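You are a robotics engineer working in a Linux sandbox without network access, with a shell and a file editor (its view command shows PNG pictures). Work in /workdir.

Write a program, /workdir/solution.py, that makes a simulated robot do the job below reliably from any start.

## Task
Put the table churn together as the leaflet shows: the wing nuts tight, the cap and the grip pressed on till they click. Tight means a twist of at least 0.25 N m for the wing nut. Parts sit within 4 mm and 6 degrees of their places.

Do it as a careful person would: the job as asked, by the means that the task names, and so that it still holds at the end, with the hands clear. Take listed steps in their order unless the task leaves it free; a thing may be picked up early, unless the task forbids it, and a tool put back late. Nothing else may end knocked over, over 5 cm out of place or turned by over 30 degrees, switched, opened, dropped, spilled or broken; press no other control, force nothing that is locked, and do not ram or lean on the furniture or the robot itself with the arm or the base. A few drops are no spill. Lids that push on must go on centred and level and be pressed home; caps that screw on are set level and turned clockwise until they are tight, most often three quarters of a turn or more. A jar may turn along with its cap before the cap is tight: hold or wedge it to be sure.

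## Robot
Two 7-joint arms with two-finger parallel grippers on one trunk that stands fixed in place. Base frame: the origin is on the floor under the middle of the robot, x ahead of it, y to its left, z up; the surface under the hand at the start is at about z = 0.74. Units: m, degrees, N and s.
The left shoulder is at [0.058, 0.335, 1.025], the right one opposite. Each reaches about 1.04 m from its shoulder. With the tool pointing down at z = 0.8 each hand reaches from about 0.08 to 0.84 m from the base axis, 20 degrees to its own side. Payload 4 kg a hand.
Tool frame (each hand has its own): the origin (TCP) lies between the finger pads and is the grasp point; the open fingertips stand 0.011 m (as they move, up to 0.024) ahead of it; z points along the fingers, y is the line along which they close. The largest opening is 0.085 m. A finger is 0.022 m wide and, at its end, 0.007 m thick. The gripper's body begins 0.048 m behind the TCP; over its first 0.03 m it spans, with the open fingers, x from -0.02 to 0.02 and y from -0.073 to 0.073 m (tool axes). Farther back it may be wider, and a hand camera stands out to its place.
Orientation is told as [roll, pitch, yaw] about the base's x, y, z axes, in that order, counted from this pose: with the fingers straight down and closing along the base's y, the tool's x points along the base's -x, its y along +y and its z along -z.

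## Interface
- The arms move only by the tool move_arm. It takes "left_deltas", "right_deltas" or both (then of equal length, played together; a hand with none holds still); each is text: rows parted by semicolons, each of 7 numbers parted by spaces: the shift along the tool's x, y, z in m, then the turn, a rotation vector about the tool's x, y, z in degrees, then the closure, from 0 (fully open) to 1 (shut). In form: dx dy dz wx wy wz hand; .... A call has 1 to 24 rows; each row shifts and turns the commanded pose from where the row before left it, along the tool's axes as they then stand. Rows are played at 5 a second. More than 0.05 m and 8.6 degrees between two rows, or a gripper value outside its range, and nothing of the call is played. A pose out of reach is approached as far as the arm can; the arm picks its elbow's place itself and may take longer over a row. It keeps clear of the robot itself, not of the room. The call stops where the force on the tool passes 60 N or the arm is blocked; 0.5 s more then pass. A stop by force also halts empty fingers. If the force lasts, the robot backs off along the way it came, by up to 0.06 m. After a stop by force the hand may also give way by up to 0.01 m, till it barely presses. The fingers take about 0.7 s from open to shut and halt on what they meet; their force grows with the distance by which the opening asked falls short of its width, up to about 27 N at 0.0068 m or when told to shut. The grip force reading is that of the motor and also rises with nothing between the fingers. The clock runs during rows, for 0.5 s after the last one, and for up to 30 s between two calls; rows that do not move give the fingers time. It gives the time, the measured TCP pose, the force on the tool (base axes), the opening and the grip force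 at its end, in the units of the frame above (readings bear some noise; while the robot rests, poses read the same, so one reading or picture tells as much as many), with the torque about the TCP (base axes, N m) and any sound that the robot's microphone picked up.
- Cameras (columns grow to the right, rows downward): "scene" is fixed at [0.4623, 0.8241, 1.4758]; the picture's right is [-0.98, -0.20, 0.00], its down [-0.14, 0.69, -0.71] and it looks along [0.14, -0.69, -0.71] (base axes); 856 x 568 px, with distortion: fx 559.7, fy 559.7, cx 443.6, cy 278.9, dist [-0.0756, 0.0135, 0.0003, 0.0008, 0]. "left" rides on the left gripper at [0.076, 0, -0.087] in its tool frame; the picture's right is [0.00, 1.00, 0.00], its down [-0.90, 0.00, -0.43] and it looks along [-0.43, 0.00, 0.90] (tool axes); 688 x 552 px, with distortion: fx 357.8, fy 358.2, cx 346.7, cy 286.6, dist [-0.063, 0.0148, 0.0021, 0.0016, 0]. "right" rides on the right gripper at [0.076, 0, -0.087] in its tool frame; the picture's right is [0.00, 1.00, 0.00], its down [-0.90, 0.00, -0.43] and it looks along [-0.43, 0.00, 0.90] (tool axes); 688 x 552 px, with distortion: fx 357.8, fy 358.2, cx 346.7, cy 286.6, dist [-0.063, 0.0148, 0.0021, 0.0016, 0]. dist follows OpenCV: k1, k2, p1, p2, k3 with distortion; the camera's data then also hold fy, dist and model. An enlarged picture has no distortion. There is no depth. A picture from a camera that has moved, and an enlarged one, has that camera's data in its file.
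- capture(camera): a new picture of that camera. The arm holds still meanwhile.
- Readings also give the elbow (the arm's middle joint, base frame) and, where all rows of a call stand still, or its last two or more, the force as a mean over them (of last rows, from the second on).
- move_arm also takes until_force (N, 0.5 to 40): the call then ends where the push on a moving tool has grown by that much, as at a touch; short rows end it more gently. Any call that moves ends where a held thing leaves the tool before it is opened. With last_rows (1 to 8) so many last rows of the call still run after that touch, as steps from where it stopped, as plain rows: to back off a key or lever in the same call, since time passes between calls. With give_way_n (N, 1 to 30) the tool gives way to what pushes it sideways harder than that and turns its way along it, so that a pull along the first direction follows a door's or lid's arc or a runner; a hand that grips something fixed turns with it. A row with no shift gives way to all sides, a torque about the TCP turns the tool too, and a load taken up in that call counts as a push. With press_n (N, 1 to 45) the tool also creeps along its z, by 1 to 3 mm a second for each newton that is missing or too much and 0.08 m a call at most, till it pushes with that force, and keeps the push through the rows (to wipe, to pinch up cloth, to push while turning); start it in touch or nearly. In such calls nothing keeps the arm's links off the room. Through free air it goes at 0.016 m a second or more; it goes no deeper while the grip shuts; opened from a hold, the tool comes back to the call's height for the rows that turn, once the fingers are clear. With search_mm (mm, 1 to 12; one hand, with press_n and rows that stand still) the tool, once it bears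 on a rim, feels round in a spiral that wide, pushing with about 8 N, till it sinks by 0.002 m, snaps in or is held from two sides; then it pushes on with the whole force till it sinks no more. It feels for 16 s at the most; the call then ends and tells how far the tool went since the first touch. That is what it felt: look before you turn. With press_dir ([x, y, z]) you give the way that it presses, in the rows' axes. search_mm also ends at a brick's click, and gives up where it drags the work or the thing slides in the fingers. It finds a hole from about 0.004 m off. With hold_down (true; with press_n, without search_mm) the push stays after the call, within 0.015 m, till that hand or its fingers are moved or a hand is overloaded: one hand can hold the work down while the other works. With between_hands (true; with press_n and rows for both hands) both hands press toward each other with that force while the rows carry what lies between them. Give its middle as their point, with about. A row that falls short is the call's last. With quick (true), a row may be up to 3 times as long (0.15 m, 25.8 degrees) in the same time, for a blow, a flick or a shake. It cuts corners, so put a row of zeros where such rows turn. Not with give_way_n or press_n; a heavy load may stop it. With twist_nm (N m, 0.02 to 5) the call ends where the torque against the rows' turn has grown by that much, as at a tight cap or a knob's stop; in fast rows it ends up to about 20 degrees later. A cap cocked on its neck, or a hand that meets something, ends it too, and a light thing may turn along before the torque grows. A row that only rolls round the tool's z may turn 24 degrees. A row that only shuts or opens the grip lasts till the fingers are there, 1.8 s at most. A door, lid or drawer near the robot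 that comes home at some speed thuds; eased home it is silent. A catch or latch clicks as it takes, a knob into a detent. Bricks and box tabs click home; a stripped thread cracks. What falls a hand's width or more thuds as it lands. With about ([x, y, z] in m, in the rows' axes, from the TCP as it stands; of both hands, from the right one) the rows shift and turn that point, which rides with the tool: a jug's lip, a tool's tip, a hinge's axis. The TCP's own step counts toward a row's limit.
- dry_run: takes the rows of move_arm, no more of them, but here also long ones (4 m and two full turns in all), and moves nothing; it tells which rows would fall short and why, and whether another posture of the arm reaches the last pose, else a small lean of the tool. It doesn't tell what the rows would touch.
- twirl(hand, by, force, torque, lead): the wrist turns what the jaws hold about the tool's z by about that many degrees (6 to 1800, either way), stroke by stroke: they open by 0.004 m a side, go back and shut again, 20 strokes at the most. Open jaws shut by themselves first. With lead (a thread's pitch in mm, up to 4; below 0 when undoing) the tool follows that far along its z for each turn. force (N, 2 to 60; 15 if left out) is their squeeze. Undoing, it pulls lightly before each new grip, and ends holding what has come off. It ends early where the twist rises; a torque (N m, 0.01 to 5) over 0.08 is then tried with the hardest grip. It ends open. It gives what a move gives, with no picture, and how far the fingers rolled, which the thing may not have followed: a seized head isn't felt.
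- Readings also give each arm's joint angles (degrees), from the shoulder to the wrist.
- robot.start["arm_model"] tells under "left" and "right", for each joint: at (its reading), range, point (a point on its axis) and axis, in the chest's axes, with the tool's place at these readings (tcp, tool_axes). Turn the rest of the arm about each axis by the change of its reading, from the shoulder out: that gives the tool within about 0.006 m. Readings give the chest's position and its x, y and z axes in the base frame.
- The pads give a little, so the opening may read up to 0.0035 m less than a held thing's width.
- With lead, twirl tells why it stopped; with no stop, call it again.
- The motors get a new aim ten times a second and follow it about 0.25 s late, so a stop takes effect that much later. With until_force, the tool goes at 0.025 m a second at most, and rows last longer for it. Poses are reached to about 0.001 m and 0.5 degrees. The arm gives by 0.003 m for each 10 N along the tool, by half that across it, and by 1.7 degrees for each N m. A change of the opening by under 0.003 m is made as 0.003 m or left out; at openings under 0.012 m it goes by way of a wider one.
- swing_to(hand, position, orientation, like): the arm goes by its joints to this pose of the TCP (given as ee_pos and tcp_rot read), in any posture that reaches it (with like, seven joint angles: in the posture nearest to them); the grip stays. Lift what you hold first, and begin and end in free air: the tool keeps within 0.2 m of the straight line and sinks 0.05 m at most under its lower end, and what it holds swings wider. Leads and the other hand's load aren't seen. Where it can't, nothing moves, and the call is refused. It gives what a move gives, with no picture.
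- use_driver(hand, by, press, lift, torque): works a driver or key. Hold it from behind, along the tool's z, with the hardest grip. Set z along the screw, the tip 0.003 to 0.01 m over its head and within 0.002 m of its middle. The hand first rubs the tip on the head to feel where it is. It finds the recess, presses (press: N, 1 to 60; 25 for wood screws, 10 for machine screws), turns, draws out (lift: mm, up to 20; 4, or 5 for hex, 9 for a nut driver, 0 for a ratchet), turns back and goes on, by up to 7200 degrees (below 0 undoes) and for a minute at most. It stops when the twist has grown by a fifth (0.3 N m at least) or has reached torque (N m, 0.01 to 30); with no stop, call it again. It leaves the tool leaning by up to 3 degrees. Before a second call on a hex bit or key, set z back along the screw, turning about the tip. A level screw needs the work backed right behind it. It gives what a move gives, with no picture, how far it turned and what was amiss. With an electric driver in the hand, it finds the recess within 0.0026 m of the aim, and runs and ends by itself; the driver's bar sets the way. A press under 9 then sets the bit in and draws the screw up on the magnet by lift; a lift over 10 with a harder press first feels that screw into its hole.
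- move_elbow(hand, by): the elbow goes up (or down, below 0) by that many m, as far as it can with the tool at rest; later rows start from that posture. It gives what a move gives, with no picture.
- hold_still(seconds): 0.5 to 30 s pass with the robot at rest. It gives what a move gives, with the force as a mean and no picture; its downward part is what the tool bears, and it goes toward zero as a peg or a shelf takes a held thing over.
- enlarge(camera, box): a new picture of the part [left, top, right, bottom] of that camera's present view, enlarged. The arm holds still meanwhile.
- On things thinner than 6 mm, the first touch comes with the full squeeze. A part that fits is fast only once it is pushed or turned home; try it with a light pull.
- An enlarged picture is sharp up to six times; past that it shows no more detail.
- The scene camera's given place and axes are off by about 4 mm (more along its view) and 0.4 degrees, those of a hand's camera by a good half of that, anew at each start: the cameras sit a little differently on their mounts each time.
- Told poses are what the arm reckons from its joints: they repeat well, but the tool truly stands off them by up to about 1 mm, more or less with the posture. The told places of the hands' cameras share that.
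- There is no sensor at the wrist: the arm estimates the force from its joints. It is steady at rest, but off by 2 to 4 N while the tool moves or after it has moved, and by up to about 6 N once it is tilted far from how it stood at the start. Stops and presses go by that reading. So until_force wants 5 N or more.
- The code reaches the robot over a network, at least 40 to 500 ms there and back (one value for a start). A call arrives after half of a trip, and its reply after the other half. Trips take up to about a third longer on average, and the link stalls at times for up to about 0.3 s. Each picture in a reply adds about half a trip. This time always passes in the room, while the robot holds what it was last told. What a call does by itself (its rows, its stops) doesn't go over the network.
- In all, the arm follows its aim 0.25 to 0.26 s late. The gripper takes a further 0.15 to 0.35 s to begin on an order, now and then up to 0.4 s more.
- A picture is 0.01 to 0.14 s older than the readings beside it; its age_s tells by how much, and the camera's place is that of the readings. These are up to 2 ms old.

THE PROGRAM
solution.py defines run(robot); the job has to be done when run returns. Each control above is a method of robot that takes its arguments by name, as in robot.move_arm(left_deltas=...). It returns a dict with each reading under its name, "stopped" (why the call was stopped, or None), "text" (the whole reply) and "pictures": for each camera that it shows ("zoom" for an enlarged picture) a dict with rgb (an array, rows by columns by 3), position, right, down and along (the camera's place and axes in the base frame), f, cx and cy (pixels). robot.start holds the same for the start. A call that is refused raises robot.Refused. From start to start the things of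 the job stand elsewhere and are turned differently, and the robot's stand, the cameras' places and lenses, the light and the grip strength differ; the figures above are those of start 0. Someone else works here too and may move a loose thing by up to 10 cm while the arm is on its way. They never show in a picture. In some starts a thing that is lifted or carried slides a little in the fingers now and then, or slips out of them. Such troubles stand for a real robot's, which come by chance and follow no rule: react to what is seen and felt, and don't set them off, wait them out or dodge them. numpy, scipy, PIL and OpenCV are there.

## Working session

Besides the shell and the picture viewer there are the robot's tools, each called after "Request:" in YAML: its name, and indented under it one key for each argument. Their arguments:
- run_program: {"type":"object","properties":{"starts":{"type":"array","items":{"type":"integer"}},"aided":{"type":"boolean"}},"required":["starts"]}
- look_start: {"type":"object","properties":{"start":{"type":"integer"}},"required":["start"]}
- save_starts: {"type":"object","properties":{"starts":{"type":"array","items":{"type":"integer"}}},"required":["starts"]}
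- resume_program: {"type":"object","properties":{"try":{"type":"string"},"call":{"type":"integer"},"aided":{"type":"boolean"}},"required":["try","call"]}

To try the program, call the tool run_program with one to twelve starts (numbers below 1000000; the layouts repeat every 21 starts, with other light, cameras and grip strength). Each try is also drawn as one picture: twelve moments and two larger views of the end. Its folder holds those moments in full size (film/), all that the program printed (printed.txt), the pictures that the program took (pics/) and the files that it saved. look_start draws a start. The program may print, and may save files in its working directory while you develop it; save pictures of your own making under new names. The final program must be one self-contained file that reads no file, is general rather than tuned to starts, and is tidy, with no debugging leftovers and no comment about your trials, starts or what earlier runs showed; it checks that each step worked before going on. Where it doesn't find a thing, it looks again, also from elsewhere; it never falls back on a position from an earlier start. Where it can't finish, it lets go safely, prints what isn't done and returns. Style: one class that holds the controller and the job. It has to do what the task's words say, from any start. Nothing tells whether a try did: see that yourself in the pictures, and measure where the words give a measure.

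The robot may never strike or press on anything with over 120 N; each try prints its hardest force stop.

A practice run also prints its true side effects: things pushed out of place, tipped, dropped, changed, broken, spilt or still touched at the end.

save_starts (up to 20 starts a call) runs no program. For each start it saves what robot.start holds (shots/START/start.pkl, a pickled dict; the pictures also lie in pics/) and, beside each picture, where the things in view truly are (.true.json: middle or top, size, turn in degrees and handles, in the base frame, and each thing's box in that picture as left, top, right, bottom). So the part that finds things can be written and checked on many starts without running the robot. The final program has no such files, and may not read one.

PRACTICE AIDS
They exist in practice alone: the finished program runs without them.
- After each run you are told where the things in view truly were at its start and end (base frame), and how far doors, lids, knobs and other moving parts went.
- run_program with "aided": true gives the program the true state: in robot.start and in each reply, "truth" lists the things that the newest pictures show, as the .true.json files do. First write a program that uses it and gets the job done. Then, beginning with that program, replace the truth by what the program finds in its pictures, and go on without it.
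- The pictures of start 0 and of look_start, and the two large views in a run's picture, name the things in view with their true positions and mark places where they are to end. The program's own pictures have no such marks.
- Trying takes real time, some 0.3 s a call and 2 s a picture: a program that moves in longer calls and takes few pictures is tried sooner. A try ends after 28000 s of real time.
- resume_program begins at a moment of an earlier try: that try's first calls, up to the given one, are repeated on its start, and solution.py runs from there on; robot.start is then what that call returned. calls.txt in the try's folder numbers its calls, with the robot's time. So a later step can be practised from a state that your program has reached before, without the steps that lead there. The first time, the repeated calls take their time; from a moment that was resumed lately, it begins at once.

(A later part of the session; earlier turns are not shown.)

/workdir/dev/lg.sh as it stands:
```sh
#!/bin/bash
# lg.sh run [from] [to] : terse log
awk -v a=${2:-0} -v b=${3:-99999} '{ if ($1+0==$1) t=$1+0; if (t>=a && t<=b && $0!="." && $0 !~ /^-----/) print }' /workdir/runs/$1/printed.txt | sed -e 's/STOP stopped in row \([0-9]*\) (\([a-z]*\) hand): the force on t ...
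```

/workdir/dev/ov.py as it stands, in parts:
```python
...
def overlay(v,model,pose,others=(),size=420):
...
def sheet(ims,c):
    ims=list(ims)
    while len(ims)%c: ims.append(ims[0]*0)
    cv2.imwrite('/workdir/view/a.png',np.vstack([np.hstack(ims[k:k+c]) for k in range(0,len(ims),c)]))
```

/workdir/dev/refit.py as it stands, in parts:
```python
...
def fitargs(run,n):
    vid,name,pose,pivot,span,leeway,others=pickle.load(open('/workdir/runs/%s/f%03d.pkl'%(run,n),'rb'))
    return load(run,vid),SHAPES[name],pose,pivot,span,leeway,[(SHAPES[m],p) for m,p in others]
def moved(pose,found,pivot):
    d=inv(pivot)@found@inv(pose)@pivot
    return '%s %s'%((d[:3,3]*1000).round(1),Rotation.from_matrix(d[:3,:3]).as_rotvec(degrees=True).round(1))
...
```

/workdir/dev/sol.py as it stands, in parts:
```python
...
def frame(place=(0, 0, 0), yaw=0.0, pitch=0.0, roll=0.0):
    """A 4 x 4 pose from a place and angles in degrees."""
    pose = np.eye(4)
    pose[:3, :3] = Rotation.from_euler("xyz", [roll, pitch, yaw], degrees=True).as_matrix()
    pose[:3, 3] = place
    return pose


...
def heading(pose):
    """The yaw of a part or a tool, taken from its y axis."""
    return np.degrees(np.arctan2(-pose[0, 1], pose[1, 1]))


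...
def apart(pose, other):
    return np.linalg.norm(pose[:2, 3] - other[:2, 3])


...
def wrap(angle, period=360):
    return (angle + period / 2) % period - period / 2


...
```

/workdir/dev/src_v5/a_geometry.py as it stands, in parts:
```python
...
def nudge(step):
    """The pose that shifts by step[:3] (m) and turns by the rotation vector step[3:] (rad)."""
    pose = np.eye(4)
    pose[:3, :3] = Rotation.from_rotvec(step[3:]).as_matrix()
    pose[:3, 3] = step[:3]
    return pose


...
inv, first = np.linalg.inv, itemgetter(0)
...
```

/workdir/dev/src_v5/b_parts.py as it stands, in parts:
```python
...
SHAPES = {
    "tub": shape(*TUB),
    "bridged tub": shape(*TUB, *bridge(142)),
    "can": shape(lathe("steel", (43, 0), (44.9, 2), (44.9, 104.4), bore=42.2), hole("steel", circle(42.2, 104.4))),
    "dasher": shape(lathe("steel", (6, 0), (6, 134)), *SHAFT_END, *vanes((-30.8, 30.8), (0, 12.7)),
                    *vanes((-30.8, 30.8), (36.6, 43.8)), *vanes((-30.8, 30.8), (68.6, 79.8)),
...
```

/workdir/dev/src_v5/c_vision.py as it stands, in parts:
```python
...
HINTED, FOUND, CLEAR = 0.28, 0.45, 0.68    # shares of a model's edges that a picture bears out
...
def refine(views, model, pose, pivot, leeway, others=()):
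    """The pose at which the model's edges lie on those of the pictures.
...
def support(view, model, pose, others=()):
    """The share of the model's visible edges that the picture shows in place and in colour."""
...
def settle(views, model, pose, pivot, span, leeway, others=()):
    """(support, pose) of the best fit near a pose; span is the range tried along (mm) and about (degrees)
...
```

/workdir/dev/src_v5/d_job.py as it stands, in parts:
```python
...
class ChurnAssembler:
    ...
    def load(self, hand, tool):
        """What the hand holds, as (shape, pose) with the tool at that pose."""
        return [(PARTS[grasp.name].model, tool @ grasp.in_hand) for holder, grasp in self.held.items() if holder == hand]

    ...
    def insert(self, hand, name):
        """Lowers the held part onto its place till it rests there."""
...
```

View /workdir/view/a.png

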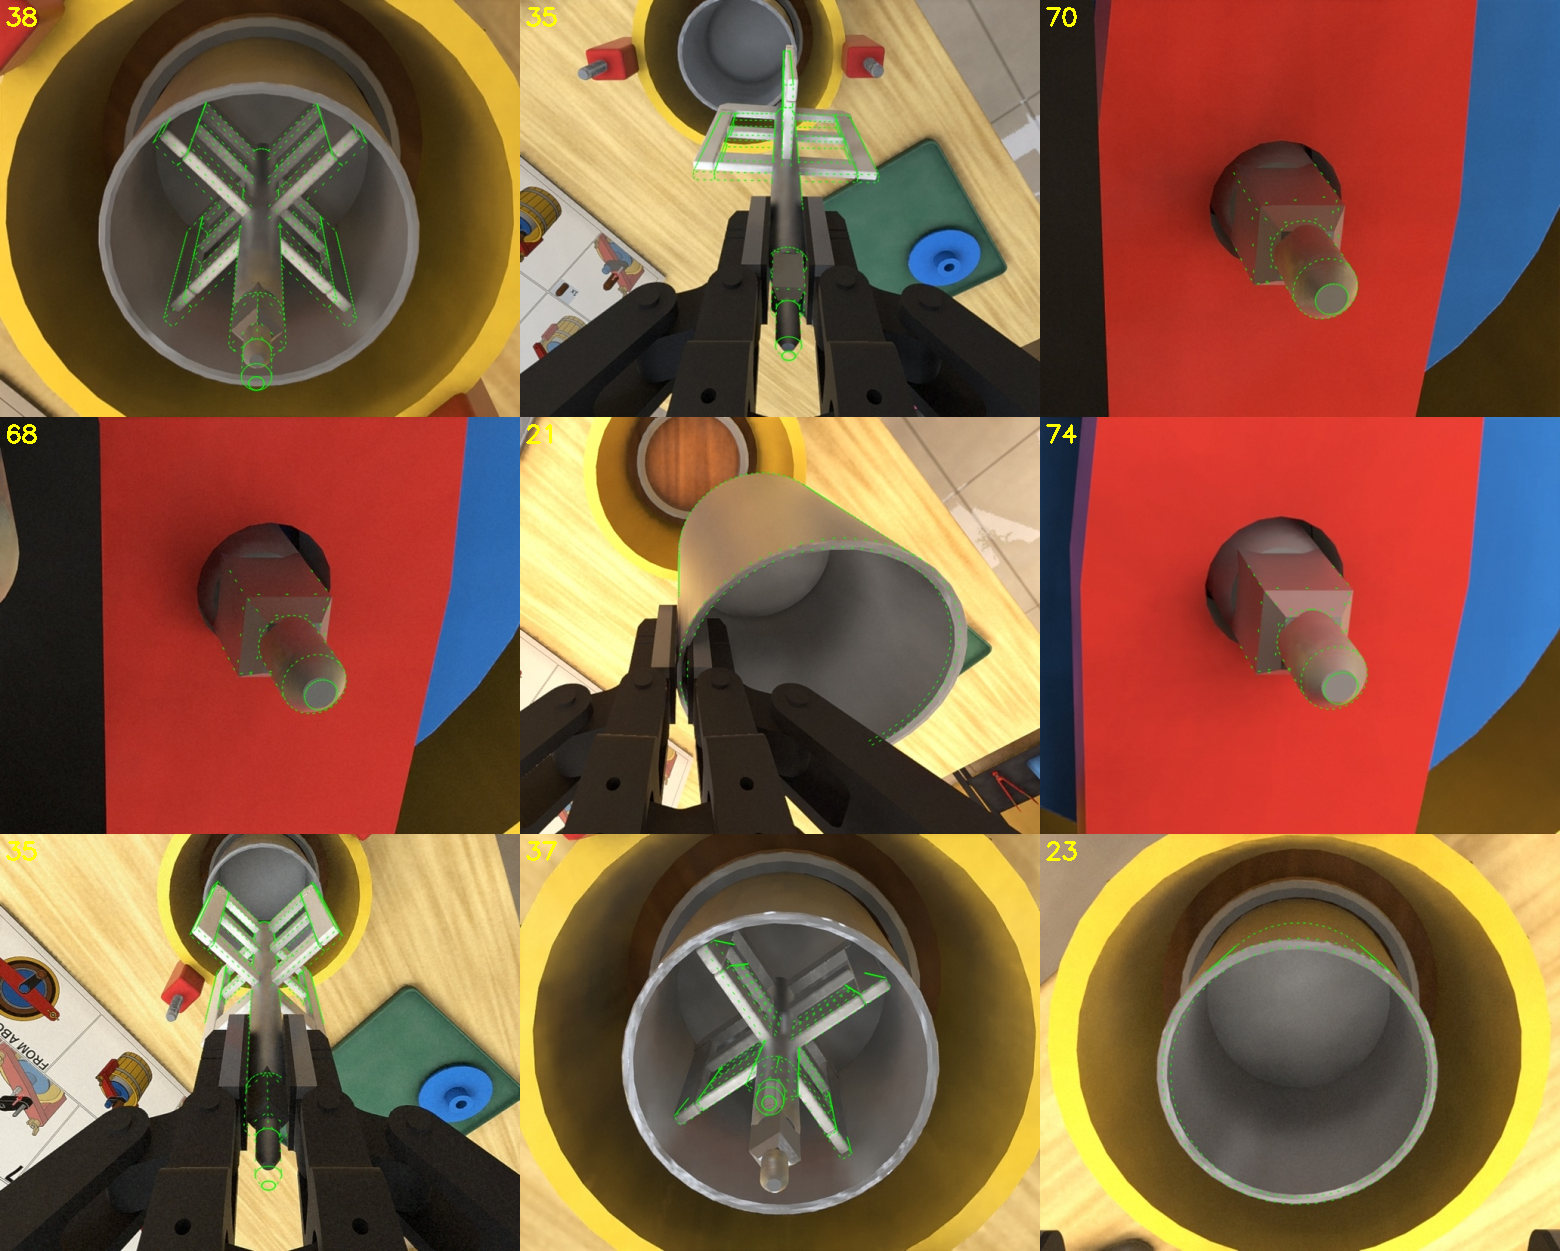

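```bash
cd /workdir && cat dev/refit.py dev/vv.py | head -50; for x in "102 210 226" "103 180 196"; do set -- $x; echo "# $1"; W=150 dev/lg.sh 029_start$1 $2 $3; done
```

```text
import sys,pickle; sys.path.insert(0,'/workdir/dev')
from ov import *
def fitargs(run,n):
    vid,name,pose,pivot,span,leeway,others=pickle.load(open('/workdir/runs/%s/f%03d.pkl'%(run,n),'rb'))
    return load(run,vid),SHAPES[name],pose,pivot,span,leeway,[(SHAPES[m],p) for m,p in others]
def moved(pose,found,pivot):
    d=inv(pivot)@found@inv(pose)@pivot
    return '%s %s'%((d[:3,3]*1000).round(1),Rotation.from_matrix(d[:3,:3]).as_rotvec(degrees=True).round(1))
if __name__=='__main__':
    ims=[]
    for a in sys.argv[2:]:
        run,ns=a.split(':')
        for n in ns.split(','):
            v,m,pose,pivot,span,lee,oth=fitargs(run,int(n)); s,f=settle(v,m,pose,pivot,span,lee,oth); print(run,n,'%.2f'%s,moved(pose,f,pivot)); ims.append(overlay(v,m,f,oth))
    sheet(ims,int(sys.argv[1]))
import sys,pickle,cv2,numpy as np
sys.path.insert(0,'/workdir/dev')
import sol
def load(run,i):
    pic,tool,op,me=pickle.load(open('/workdir/runs/%s/v%03d.pkl'%(run,i),'rb'))
    pic['rgb']=cv2.imdecode(pic['rgb'],1)
    v=sol.correct(sol.make_view(pic,tool,op),me); v.opening=op; return v
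if __name__=='__main__':
    run=sys.argv[1]; ims=[]
    for i in sys.argv[3:]:
        v=load(run,int(i)); im=v.image[...,::-1].astype(np.uint8).copy(); cv2.putText(im,i,(5,25),0,0.9,(0,255,0),2); ims.append(cv2.resize(im,(516,414),interpolation=cv2.INTER_AREA))
        print(i,(v.tool[:3,3]*1000).round(),round(sol.heading(v.tool)))
    c=int(sys.argv[2])
    while len(ims)%c: ims.append(ims[0]*0)
    cv2.imwrite('/workdir/view/a.png',np.vstack([np.hstack(ims[k:k+c]) for k in range(0,len(ims),c)]))
# 102
 211.4 lower from [0.3 0.1 75.9] to [0.9 0.2 -0.4] tcp [592.9 372.6 875.5] y15.7 l0.1 F [-1.5 0.5 1. ] Mz 0.03 o 40.3 J [-23, 44, -34, 81, 26, 62, 149
 212.8 shut tcp [592.9 372.6 875.7] y15.7 l0.1 F [-1.6 0.8 1.3] Mz 0.01 o 12.2 J [-23, 44, -34, 81, 26, 62, 149]
 216.4 fit#33 v33 dasher 0.47 [530.4 138. 918.8] y47.9 l0.1 moved [2.3 -0.6 2.8] [-0. 0. 2.2]
 216.4 fit#34 v33 dasher 0.62 [530.4 137.8 916.6] y46.3 l1.3 moved [-0.2 -0.5 5. ] [0.1 1.4 3.8]
 216.4 fit#35 v33 dasher 0.32 [531.9 140.3 922.1] y49.1 l0.5 moved [0.5 -0.5 -0.5] [-0.2 -0.4 1. ]
 216.4 fit#36 v34 tub 0.84 [542.7 99.2 739.9] y-39.5 l0.0 moved [-0.2 -0.1 -0.2] [0. -0. -0.]
 219.8 fit#37 v35 dasher 0.70 [543.5 97.8 925.4] y50.9 l0.2 moved [1.1 0.2 -2.5] [-0. -0.2 0. ]
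 222.3 touch 24
# 103
 180.8 fit#29 v26 dasher 0.67 [539.7 -17.1 920.7] y105.2 l0.3 moved [-1.3 0.7 0.8] [-0.2 0.1 0.4]
 180.8 fit#30 v26 dasher 0.67 [539.7 -17.1 920.7] y105.2 l0.3 moved [-1.3 0.7 0.8] [-0.2 0.1 0.4]
 180.8 fit#31 v26 dasher 0.67 [539.7 -17.1 920.7] y105.2 l0.3 moved [-1.3 0.7 0.8] [-0.2 0.1 0.4]
 180.8 fit#32 v27 tub 0.87 [558.3 -56.8 739.9] y15.7 l0.0 moved [0.1 -0.2 -0. ] [-0. 0. -0.1]
 184.6 fit#33 v28 dasher 0.42 [560.3 -53.4 919.2] y105.5 l3.9 moved [3.9 -0. 3.1] [0.1 -3.8 -0. ]
 184.6 fit#34 v28 dasher 0.38 [557.9 -58.1 920.5] y105.4 l0.8 moved [-0.6 0.1 1.4] [0.2 0.9 0.2]
 184.6 fit#35 v28 dasher 0.38 [557.9 -58.1 920.5] y105.4 l0.8 moved [-0.6 0.1 1.4] [0.2 0.9 0.2]
 190.0 touch 24
 195.6 touch 3
```

```bash
cd /workdir && cat > /tmp/t1.py <<'EOF'
import sys; sys.path.insert(0,'/workdir/dev')
from refit import *
import time
v,m,pose,pivot,span,lee,oth=fitargs('029_start103',33)
ims=[]
for span in ((4,0,4,0,4,0),(6,0,12,0,3,45),(10,0,14,0,24,0),(7,0,7,0,9,6),(4,0,12,0,9,0),(7,2,7,0,6,6)):
    t=time.time(); s,f=settle([v],m,pose,pivot,span,lee,oth); print(span,'%.2f'%s,moved(pose,f,pivot),'%.1fs'%(time.time()-t)); ims.append(overlay(v,m,f,oth))
best=[]
for dz in range(-12,13,3):
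  for dx in (-6,-3,0,3,6):
    for ry in (-6,-3,0,3,6):
        st=pivot@nudge(np.r_[dx/1000,0,dz/1000,0,np.radians(ry),0])@inv(pivot)@pose
        f=refine([v],m,st,st@inv(pose)@pivot,lee); best.append((support(v,m,f),f))
best.sort(key=first,reverse=True)
for s,f in best[:4]: print('%.2f'%s,moved(pose,f,pivot))
sheet([ims[0],overlay(v,m,best[0][1],oth)],2)
EOF
python3 /tmp/t1.py
```

```text
(4, 0, 4, 0, 4, 0) 0.41 [ 3.9 -0.   3. ] [ 0.1 -3.8  0. ] 0.4s
(6, 0, 12, 0, 3, 45) 0.38 [-0.6  0.1  1.5] [0.2 1.  0.2] 0.4s
(10, 0, 14, 0, 24, 0) 0.38 [-0.6  0.1  1.5] [0.2 1.  0.2] 0.1s
(7, 0, 7, 0, 9, 6) 0.45 [4.4 0.  0.8] [ 0.2 -3.5 -0.3] 0.8s
(4, 0, 12, 0, 9, 0) 0.68 [0.1 0.1 5.3] [ 0.3 -0.1 -0.3] 0.2s
(7, 2, 7, 0, 6, 6) 0.45 [4.4 0.  0.8] [ 0.2 -3.5 -0.3] 0.7s
0.69 [-0.2  0.1  5.5] [ 0.3  0.  -0.3]
0.68 [0.1 0.1 5.3] [ 0.3 -0.1 -0.3]
0.68 [-0.   0.1  5.4] [ 0.3 -0.  -0.3]
0.68 [0.2 0.1 5.2] [ 0.3 -0.2 -0.3]
```

View /workdir/view/a.png

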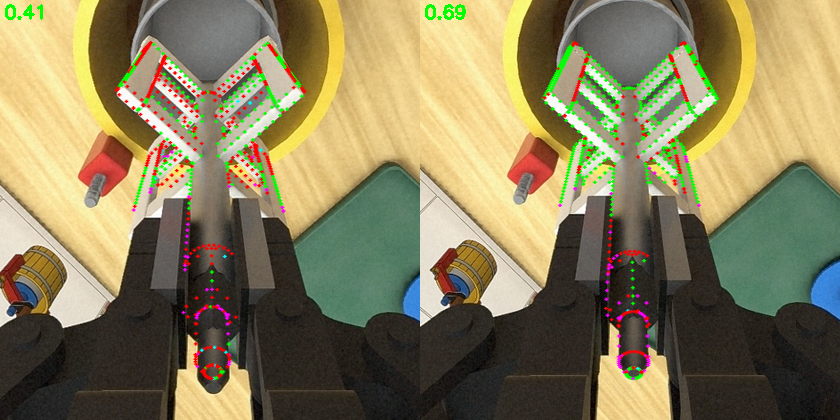

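```bash
cd /workdir && cat > dev/held_bench.py <<'EOF'
# brute-force reference for every see_held call of the given runs -> /tmp/held.pkl
import sys,glob,os,pickle; sys.path.insert(0,'/workdir/dev')
from refit import *
out=[]
for run in sys.argv[2:]:
    run=os.path.basename(run)
    for f in sorted(glob.glob('/workdir/runs/%s/f*.pkl'%run)):
        a=pickle.load(open(f,'rb'))
        if tuple(a[4])!=(4,0,4,0,4,0): continue
        n=int(os.path.basename(f)[1:-4]); v,m,pose,pivot,span,lee,oth=fitargs(run,n)
        s,fit=settle([v],m,pose,pivot,span,lee); best=[(s,fit)]
        if s<0.75:
            for dz in (-6,-3,0,3,6,9,12):
                for dx in (-4,0,4):
                    for ry in (-5,0,5):
                        st=pivot@nudge(np.r_[dx/1000,0,dz/1000,0,np.radians(ry),0])@inv(pivot)@pose
                        g=refine([v],m,st,st@inv(pose)@pivot,lee); best.append((support(v,m,g),g))
        out.append((run,n,a[1],*max(best,key=first)))
pickle.dump(out,open(sys.argv[1],'wb'))
EOF
(python3 dev/held_bench.py /tmp/held1.pkl runs/029_* &  python3 dev/held_bench.py /tmp/held2.pkl runs/027_* ; wait) 2>&1 | tail -5; ls -la /tmp/held*.pkl
```

```text
-rw-r--r-- 1 agent agent 45238 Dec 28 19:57 /tmp/held1.pkl
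-rw-r--r-- 1 agent agent 40089 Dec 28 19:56 /tmp/held2.pkl
```

```bash
cd /workdir && cat > /tmp/t2.py <<'EOF'
import sys,pickle,time; sys.path.insert(0,'/workdir/dev')
from refit import *
refs=pickle.load(open('/tmp/held1.pkl','rb'))+pickle.load(open('/tmp/held2.pkl','rb'))
def chain(spans):
    def f(v,m,name,pose,pivot,lee):
        spin=45 if name=='dasher' else 10 if name in('bridge','nut','crank') else 0
        share,out=0,pose
        for span in spans(spin):
            if share<CLEAR:
                w=settle([v],m,pose,pivot,span,lee)
                share,out=w if w[0]>share+0.04 else (share,out)
        return share,out
    return f
S={'now':chain(lambda s:((4,0,4,0,4,0),(6,0,12,0,3,s),(10,0,14,0,24,0))),
   'slide':chain(lambda s:((4,0,4,0,4,0),(1,0,12,0,0,0),(6,0,12,0,3,s),(10,0,14,0,24,0))),
   'slide+swing':chain(lambda s:((4,0,4,0,4,0),(1,0,12,0,0,0),(1,0,1,0,12,0),(6,0,12,0,3,s),(10,0,14,0,24,0)))}
bad={k:[] for k in S}
for run,n,name,s,ref in refs:
    v,m,pose,pivot,span,lee,oth=fitargs(run,n)
    for k,f in S.items():
        sh,out=f(v,m,name,pose,pivot,lee)
        if sh<s-0.06: bad[k].append('%s:%d %s %.2f<%.2f foot off %s ref %s'%(run[4:],n,name,sh,s,((out-ref)[:3,3]*1000).round(1),moved(pose,ref,pivot)))
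print(len(refs))
for k in bad: print(k,len(bad[k]),*bad[k],sep='\n  ')
for name in SHAPES:
    x=sorted(round(s,2) for _,_,nm,s,_ in refs if nm==name)
    if x: print(name,len(x),x[:5])
EOF
python3 /tmp/t2.py
```

```text
380
now
  4
  start100:52 nut 0.72<0.80 foot off [-1.5  0.3  1.8] ref [-1.1 -1.2  1.6] [ 0.4 -1.2 -0.1]
  start103:33 dasher 0.41<0.68 foot off [1.7 3.5 2.6] ref [0.1 0.1 5.3] [ 0.3 -0.1 -0.3]
  start107:22 can 0.43<0.52 foot off [ 0.1  0.2 -1.8] ref [-1.  -1.1  1.1] [ 0.8 -0.2 -0.8]
  start15:19 can 0.50<0.58 foot off [-0.1 -0.2  1.4] ref [-0.   1.3  0.7] [-0.7  0.1  0.4]
slide
  2
  start100:52 nut 0.72<0.80 foot off [-1.5  0.3  1.8] ref [-1.1 -1.2  1.6] [ 0.4 -1.2 -0.1]
  start107:22 can 0.43<0.52 foot off [ 0.1  0.2 -1.8] ref [-1.  -1.1  1.1] [ 0.8 -0.2 -0.8]
slide+swing
  1
  start100:52 nut 0.72<0.80 foot off [-1.5  0.3  1.8] ref [-1.1 -1.2  1.6] [ 0.4 -1.2 -0.1]
can 42 [np.float64(0.42), 0.42, 0.47, np.float64(0.48), np.float64(0.51)]
dasher 46 [0.26, 0.53, np.float64(0.56), 0.57, np.float64(0.59)]
lid 42 [np.float64(0.75), 0.76, 0.77, np.float64(0.77), np.float64(0.78)]
bridge 42 [0.44, 0.5, 0.73, np.float64(0.75), 0.75]
nut 88 [0.52, 0.66, 0.69, 0.7, 0.7]
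crank 40 [0.66, 0.67, 0.7, 0.71, 0.71]
cap 40 [0.42, 0.5, 0.52, 0.52, 0.53]
grip 40 [0.58, 0.62, 0.64, 0.65, 0.66]
```

```bash
cd /workdir && cat > /tmp/t3.py <<'EOF'
import sys,pickle,glob,os; sys.path.insert(0,'/workdir/dev')
from refit import *
import sol
orig=sol.colour_maps
def alt(none,full):
    def f(image):
        m=orig(image); h,s,v=cv2.split(cv2.cvtColor(cv2.GaussianBlur(image,(0,0),0.7)/255,cv2.COLOR_RGB2HSV))
        m[6]=np.clip((s-none)/(full-none),0,1)*np.clip((v-0.08)/0.09,0,1); return m
    return f
rows=[]
for f in sorted(glob.glob('/workdir/runs/02[79]_*/f*.pkl')):
    a=pickle.load(open(f,'rb'))
    if a[1]!='shaft end': continue
    run=f.split('/')[-2]; n=int(os.path.basename(f)[1:-4]); r=[]
    for cm in (orig,alt(0.8,0.5),alt(1.0,0.7)):
        sol.colour_maps=cm; v,m,pose,pivot,span,lee,oth=fitargs(run,n)
        s,g=settle([v],m,pose,pivot,span,lee,oth)
        wrong=frame((0.012,0.012,0)); w=settle([v],m,wrong@pose,wrong@pivot,span,lee,oth)[0]
        r.append((s,w,g))
    rows.append((run,n,span[5],r))
for run,n,sp,r in sorted(rows,key=lambda x:x[3][0][0])[:9]:
    print(run,n,sp,['%.2f/%.2f'%x[:2] for x in r],[('%.1f mm %.1f deg'%(apart(x[2],r[0][2])*1000,wrap(heading(x[2])-heading(r[0][2]),90))) for x in r[1:]])
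for k in range(3): print('min true %.2f max false %.2f'%(min(x[3][k][0] for x in rows),max(x[3][k][1] for x in rows)), 'max change %.1f mm %.1f deg'%(max(apart(x[3][k][2],x[3][0][2]) for x in rows)*1000,max(abs(wrap(heading(x[3][k][2])-heading(x[3][0][2]),90)) for x in rows if x[2])))
EOF
python3 /tmp/t3.py
```

```text
029_start105 70 45 ['0.31/0.00', '0.60/0.08', '0.83/0.18'] ['0.0 mm 0.0 deg', '0.9 mm -5.2 deg']
027_start12 76 45 ['0.33/0.00', '0.74/0.07', '0.88/0.20'] ['0.0 mm 0.0 deg', '0.0 mm 0.0 deg']
029_start109 68 45 ['0.39/0.00', '0.70/0.03', '0.81/0.21'] ['0.0 mm 0.0 deg', '0.0 mm 0.0 deg']
029_start110 74 45 ['0.43/0.10', '0.78/0.09', '0.89/0.17'] ['0.0 mm 0.0 deg', '0.0 mm 0.0 deg']
029_start104 65 45 ['0.46/0.00', '0.80/0.07', '0.87/0.25'] ['0.0 mm 0.0 deg', '0.0 mm 0.0 deg']
029_start101 72 45 ['0.49/0.00', '0.80/0.02', '0.87/0.12'] ['0.0 mm 0.0 deg', '0.0 mm 0.0 deg']
027_start10 69 45 ['0.50/0.00', '0.80/0.00', '0.86/0.14'] ['0.0 mm 0.0 deg', '0.0 mm 0.0 deg']
029_start103 74 45 ['0.50/0.01', '0.84/0.01', '0.89/0.10'] ['0.0 mm 0.0 deg', '0.0 mm 0.0 deg']
027_start15 75 45 ['0.51/0.05', '0.81/0.07', '0.87/0.17'] ['0.3 mm -1.6 deg', '0.3 mm -1.6 deg']
min true 0.31 max false 0.35 max change 0.0 mm 0.0 deg
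min true 0.60 max false 0.35 max change 0.3 mm 4.2 deg
min true 0.81 max false 0.41 max change 0.9 mm 5.2 deg
```

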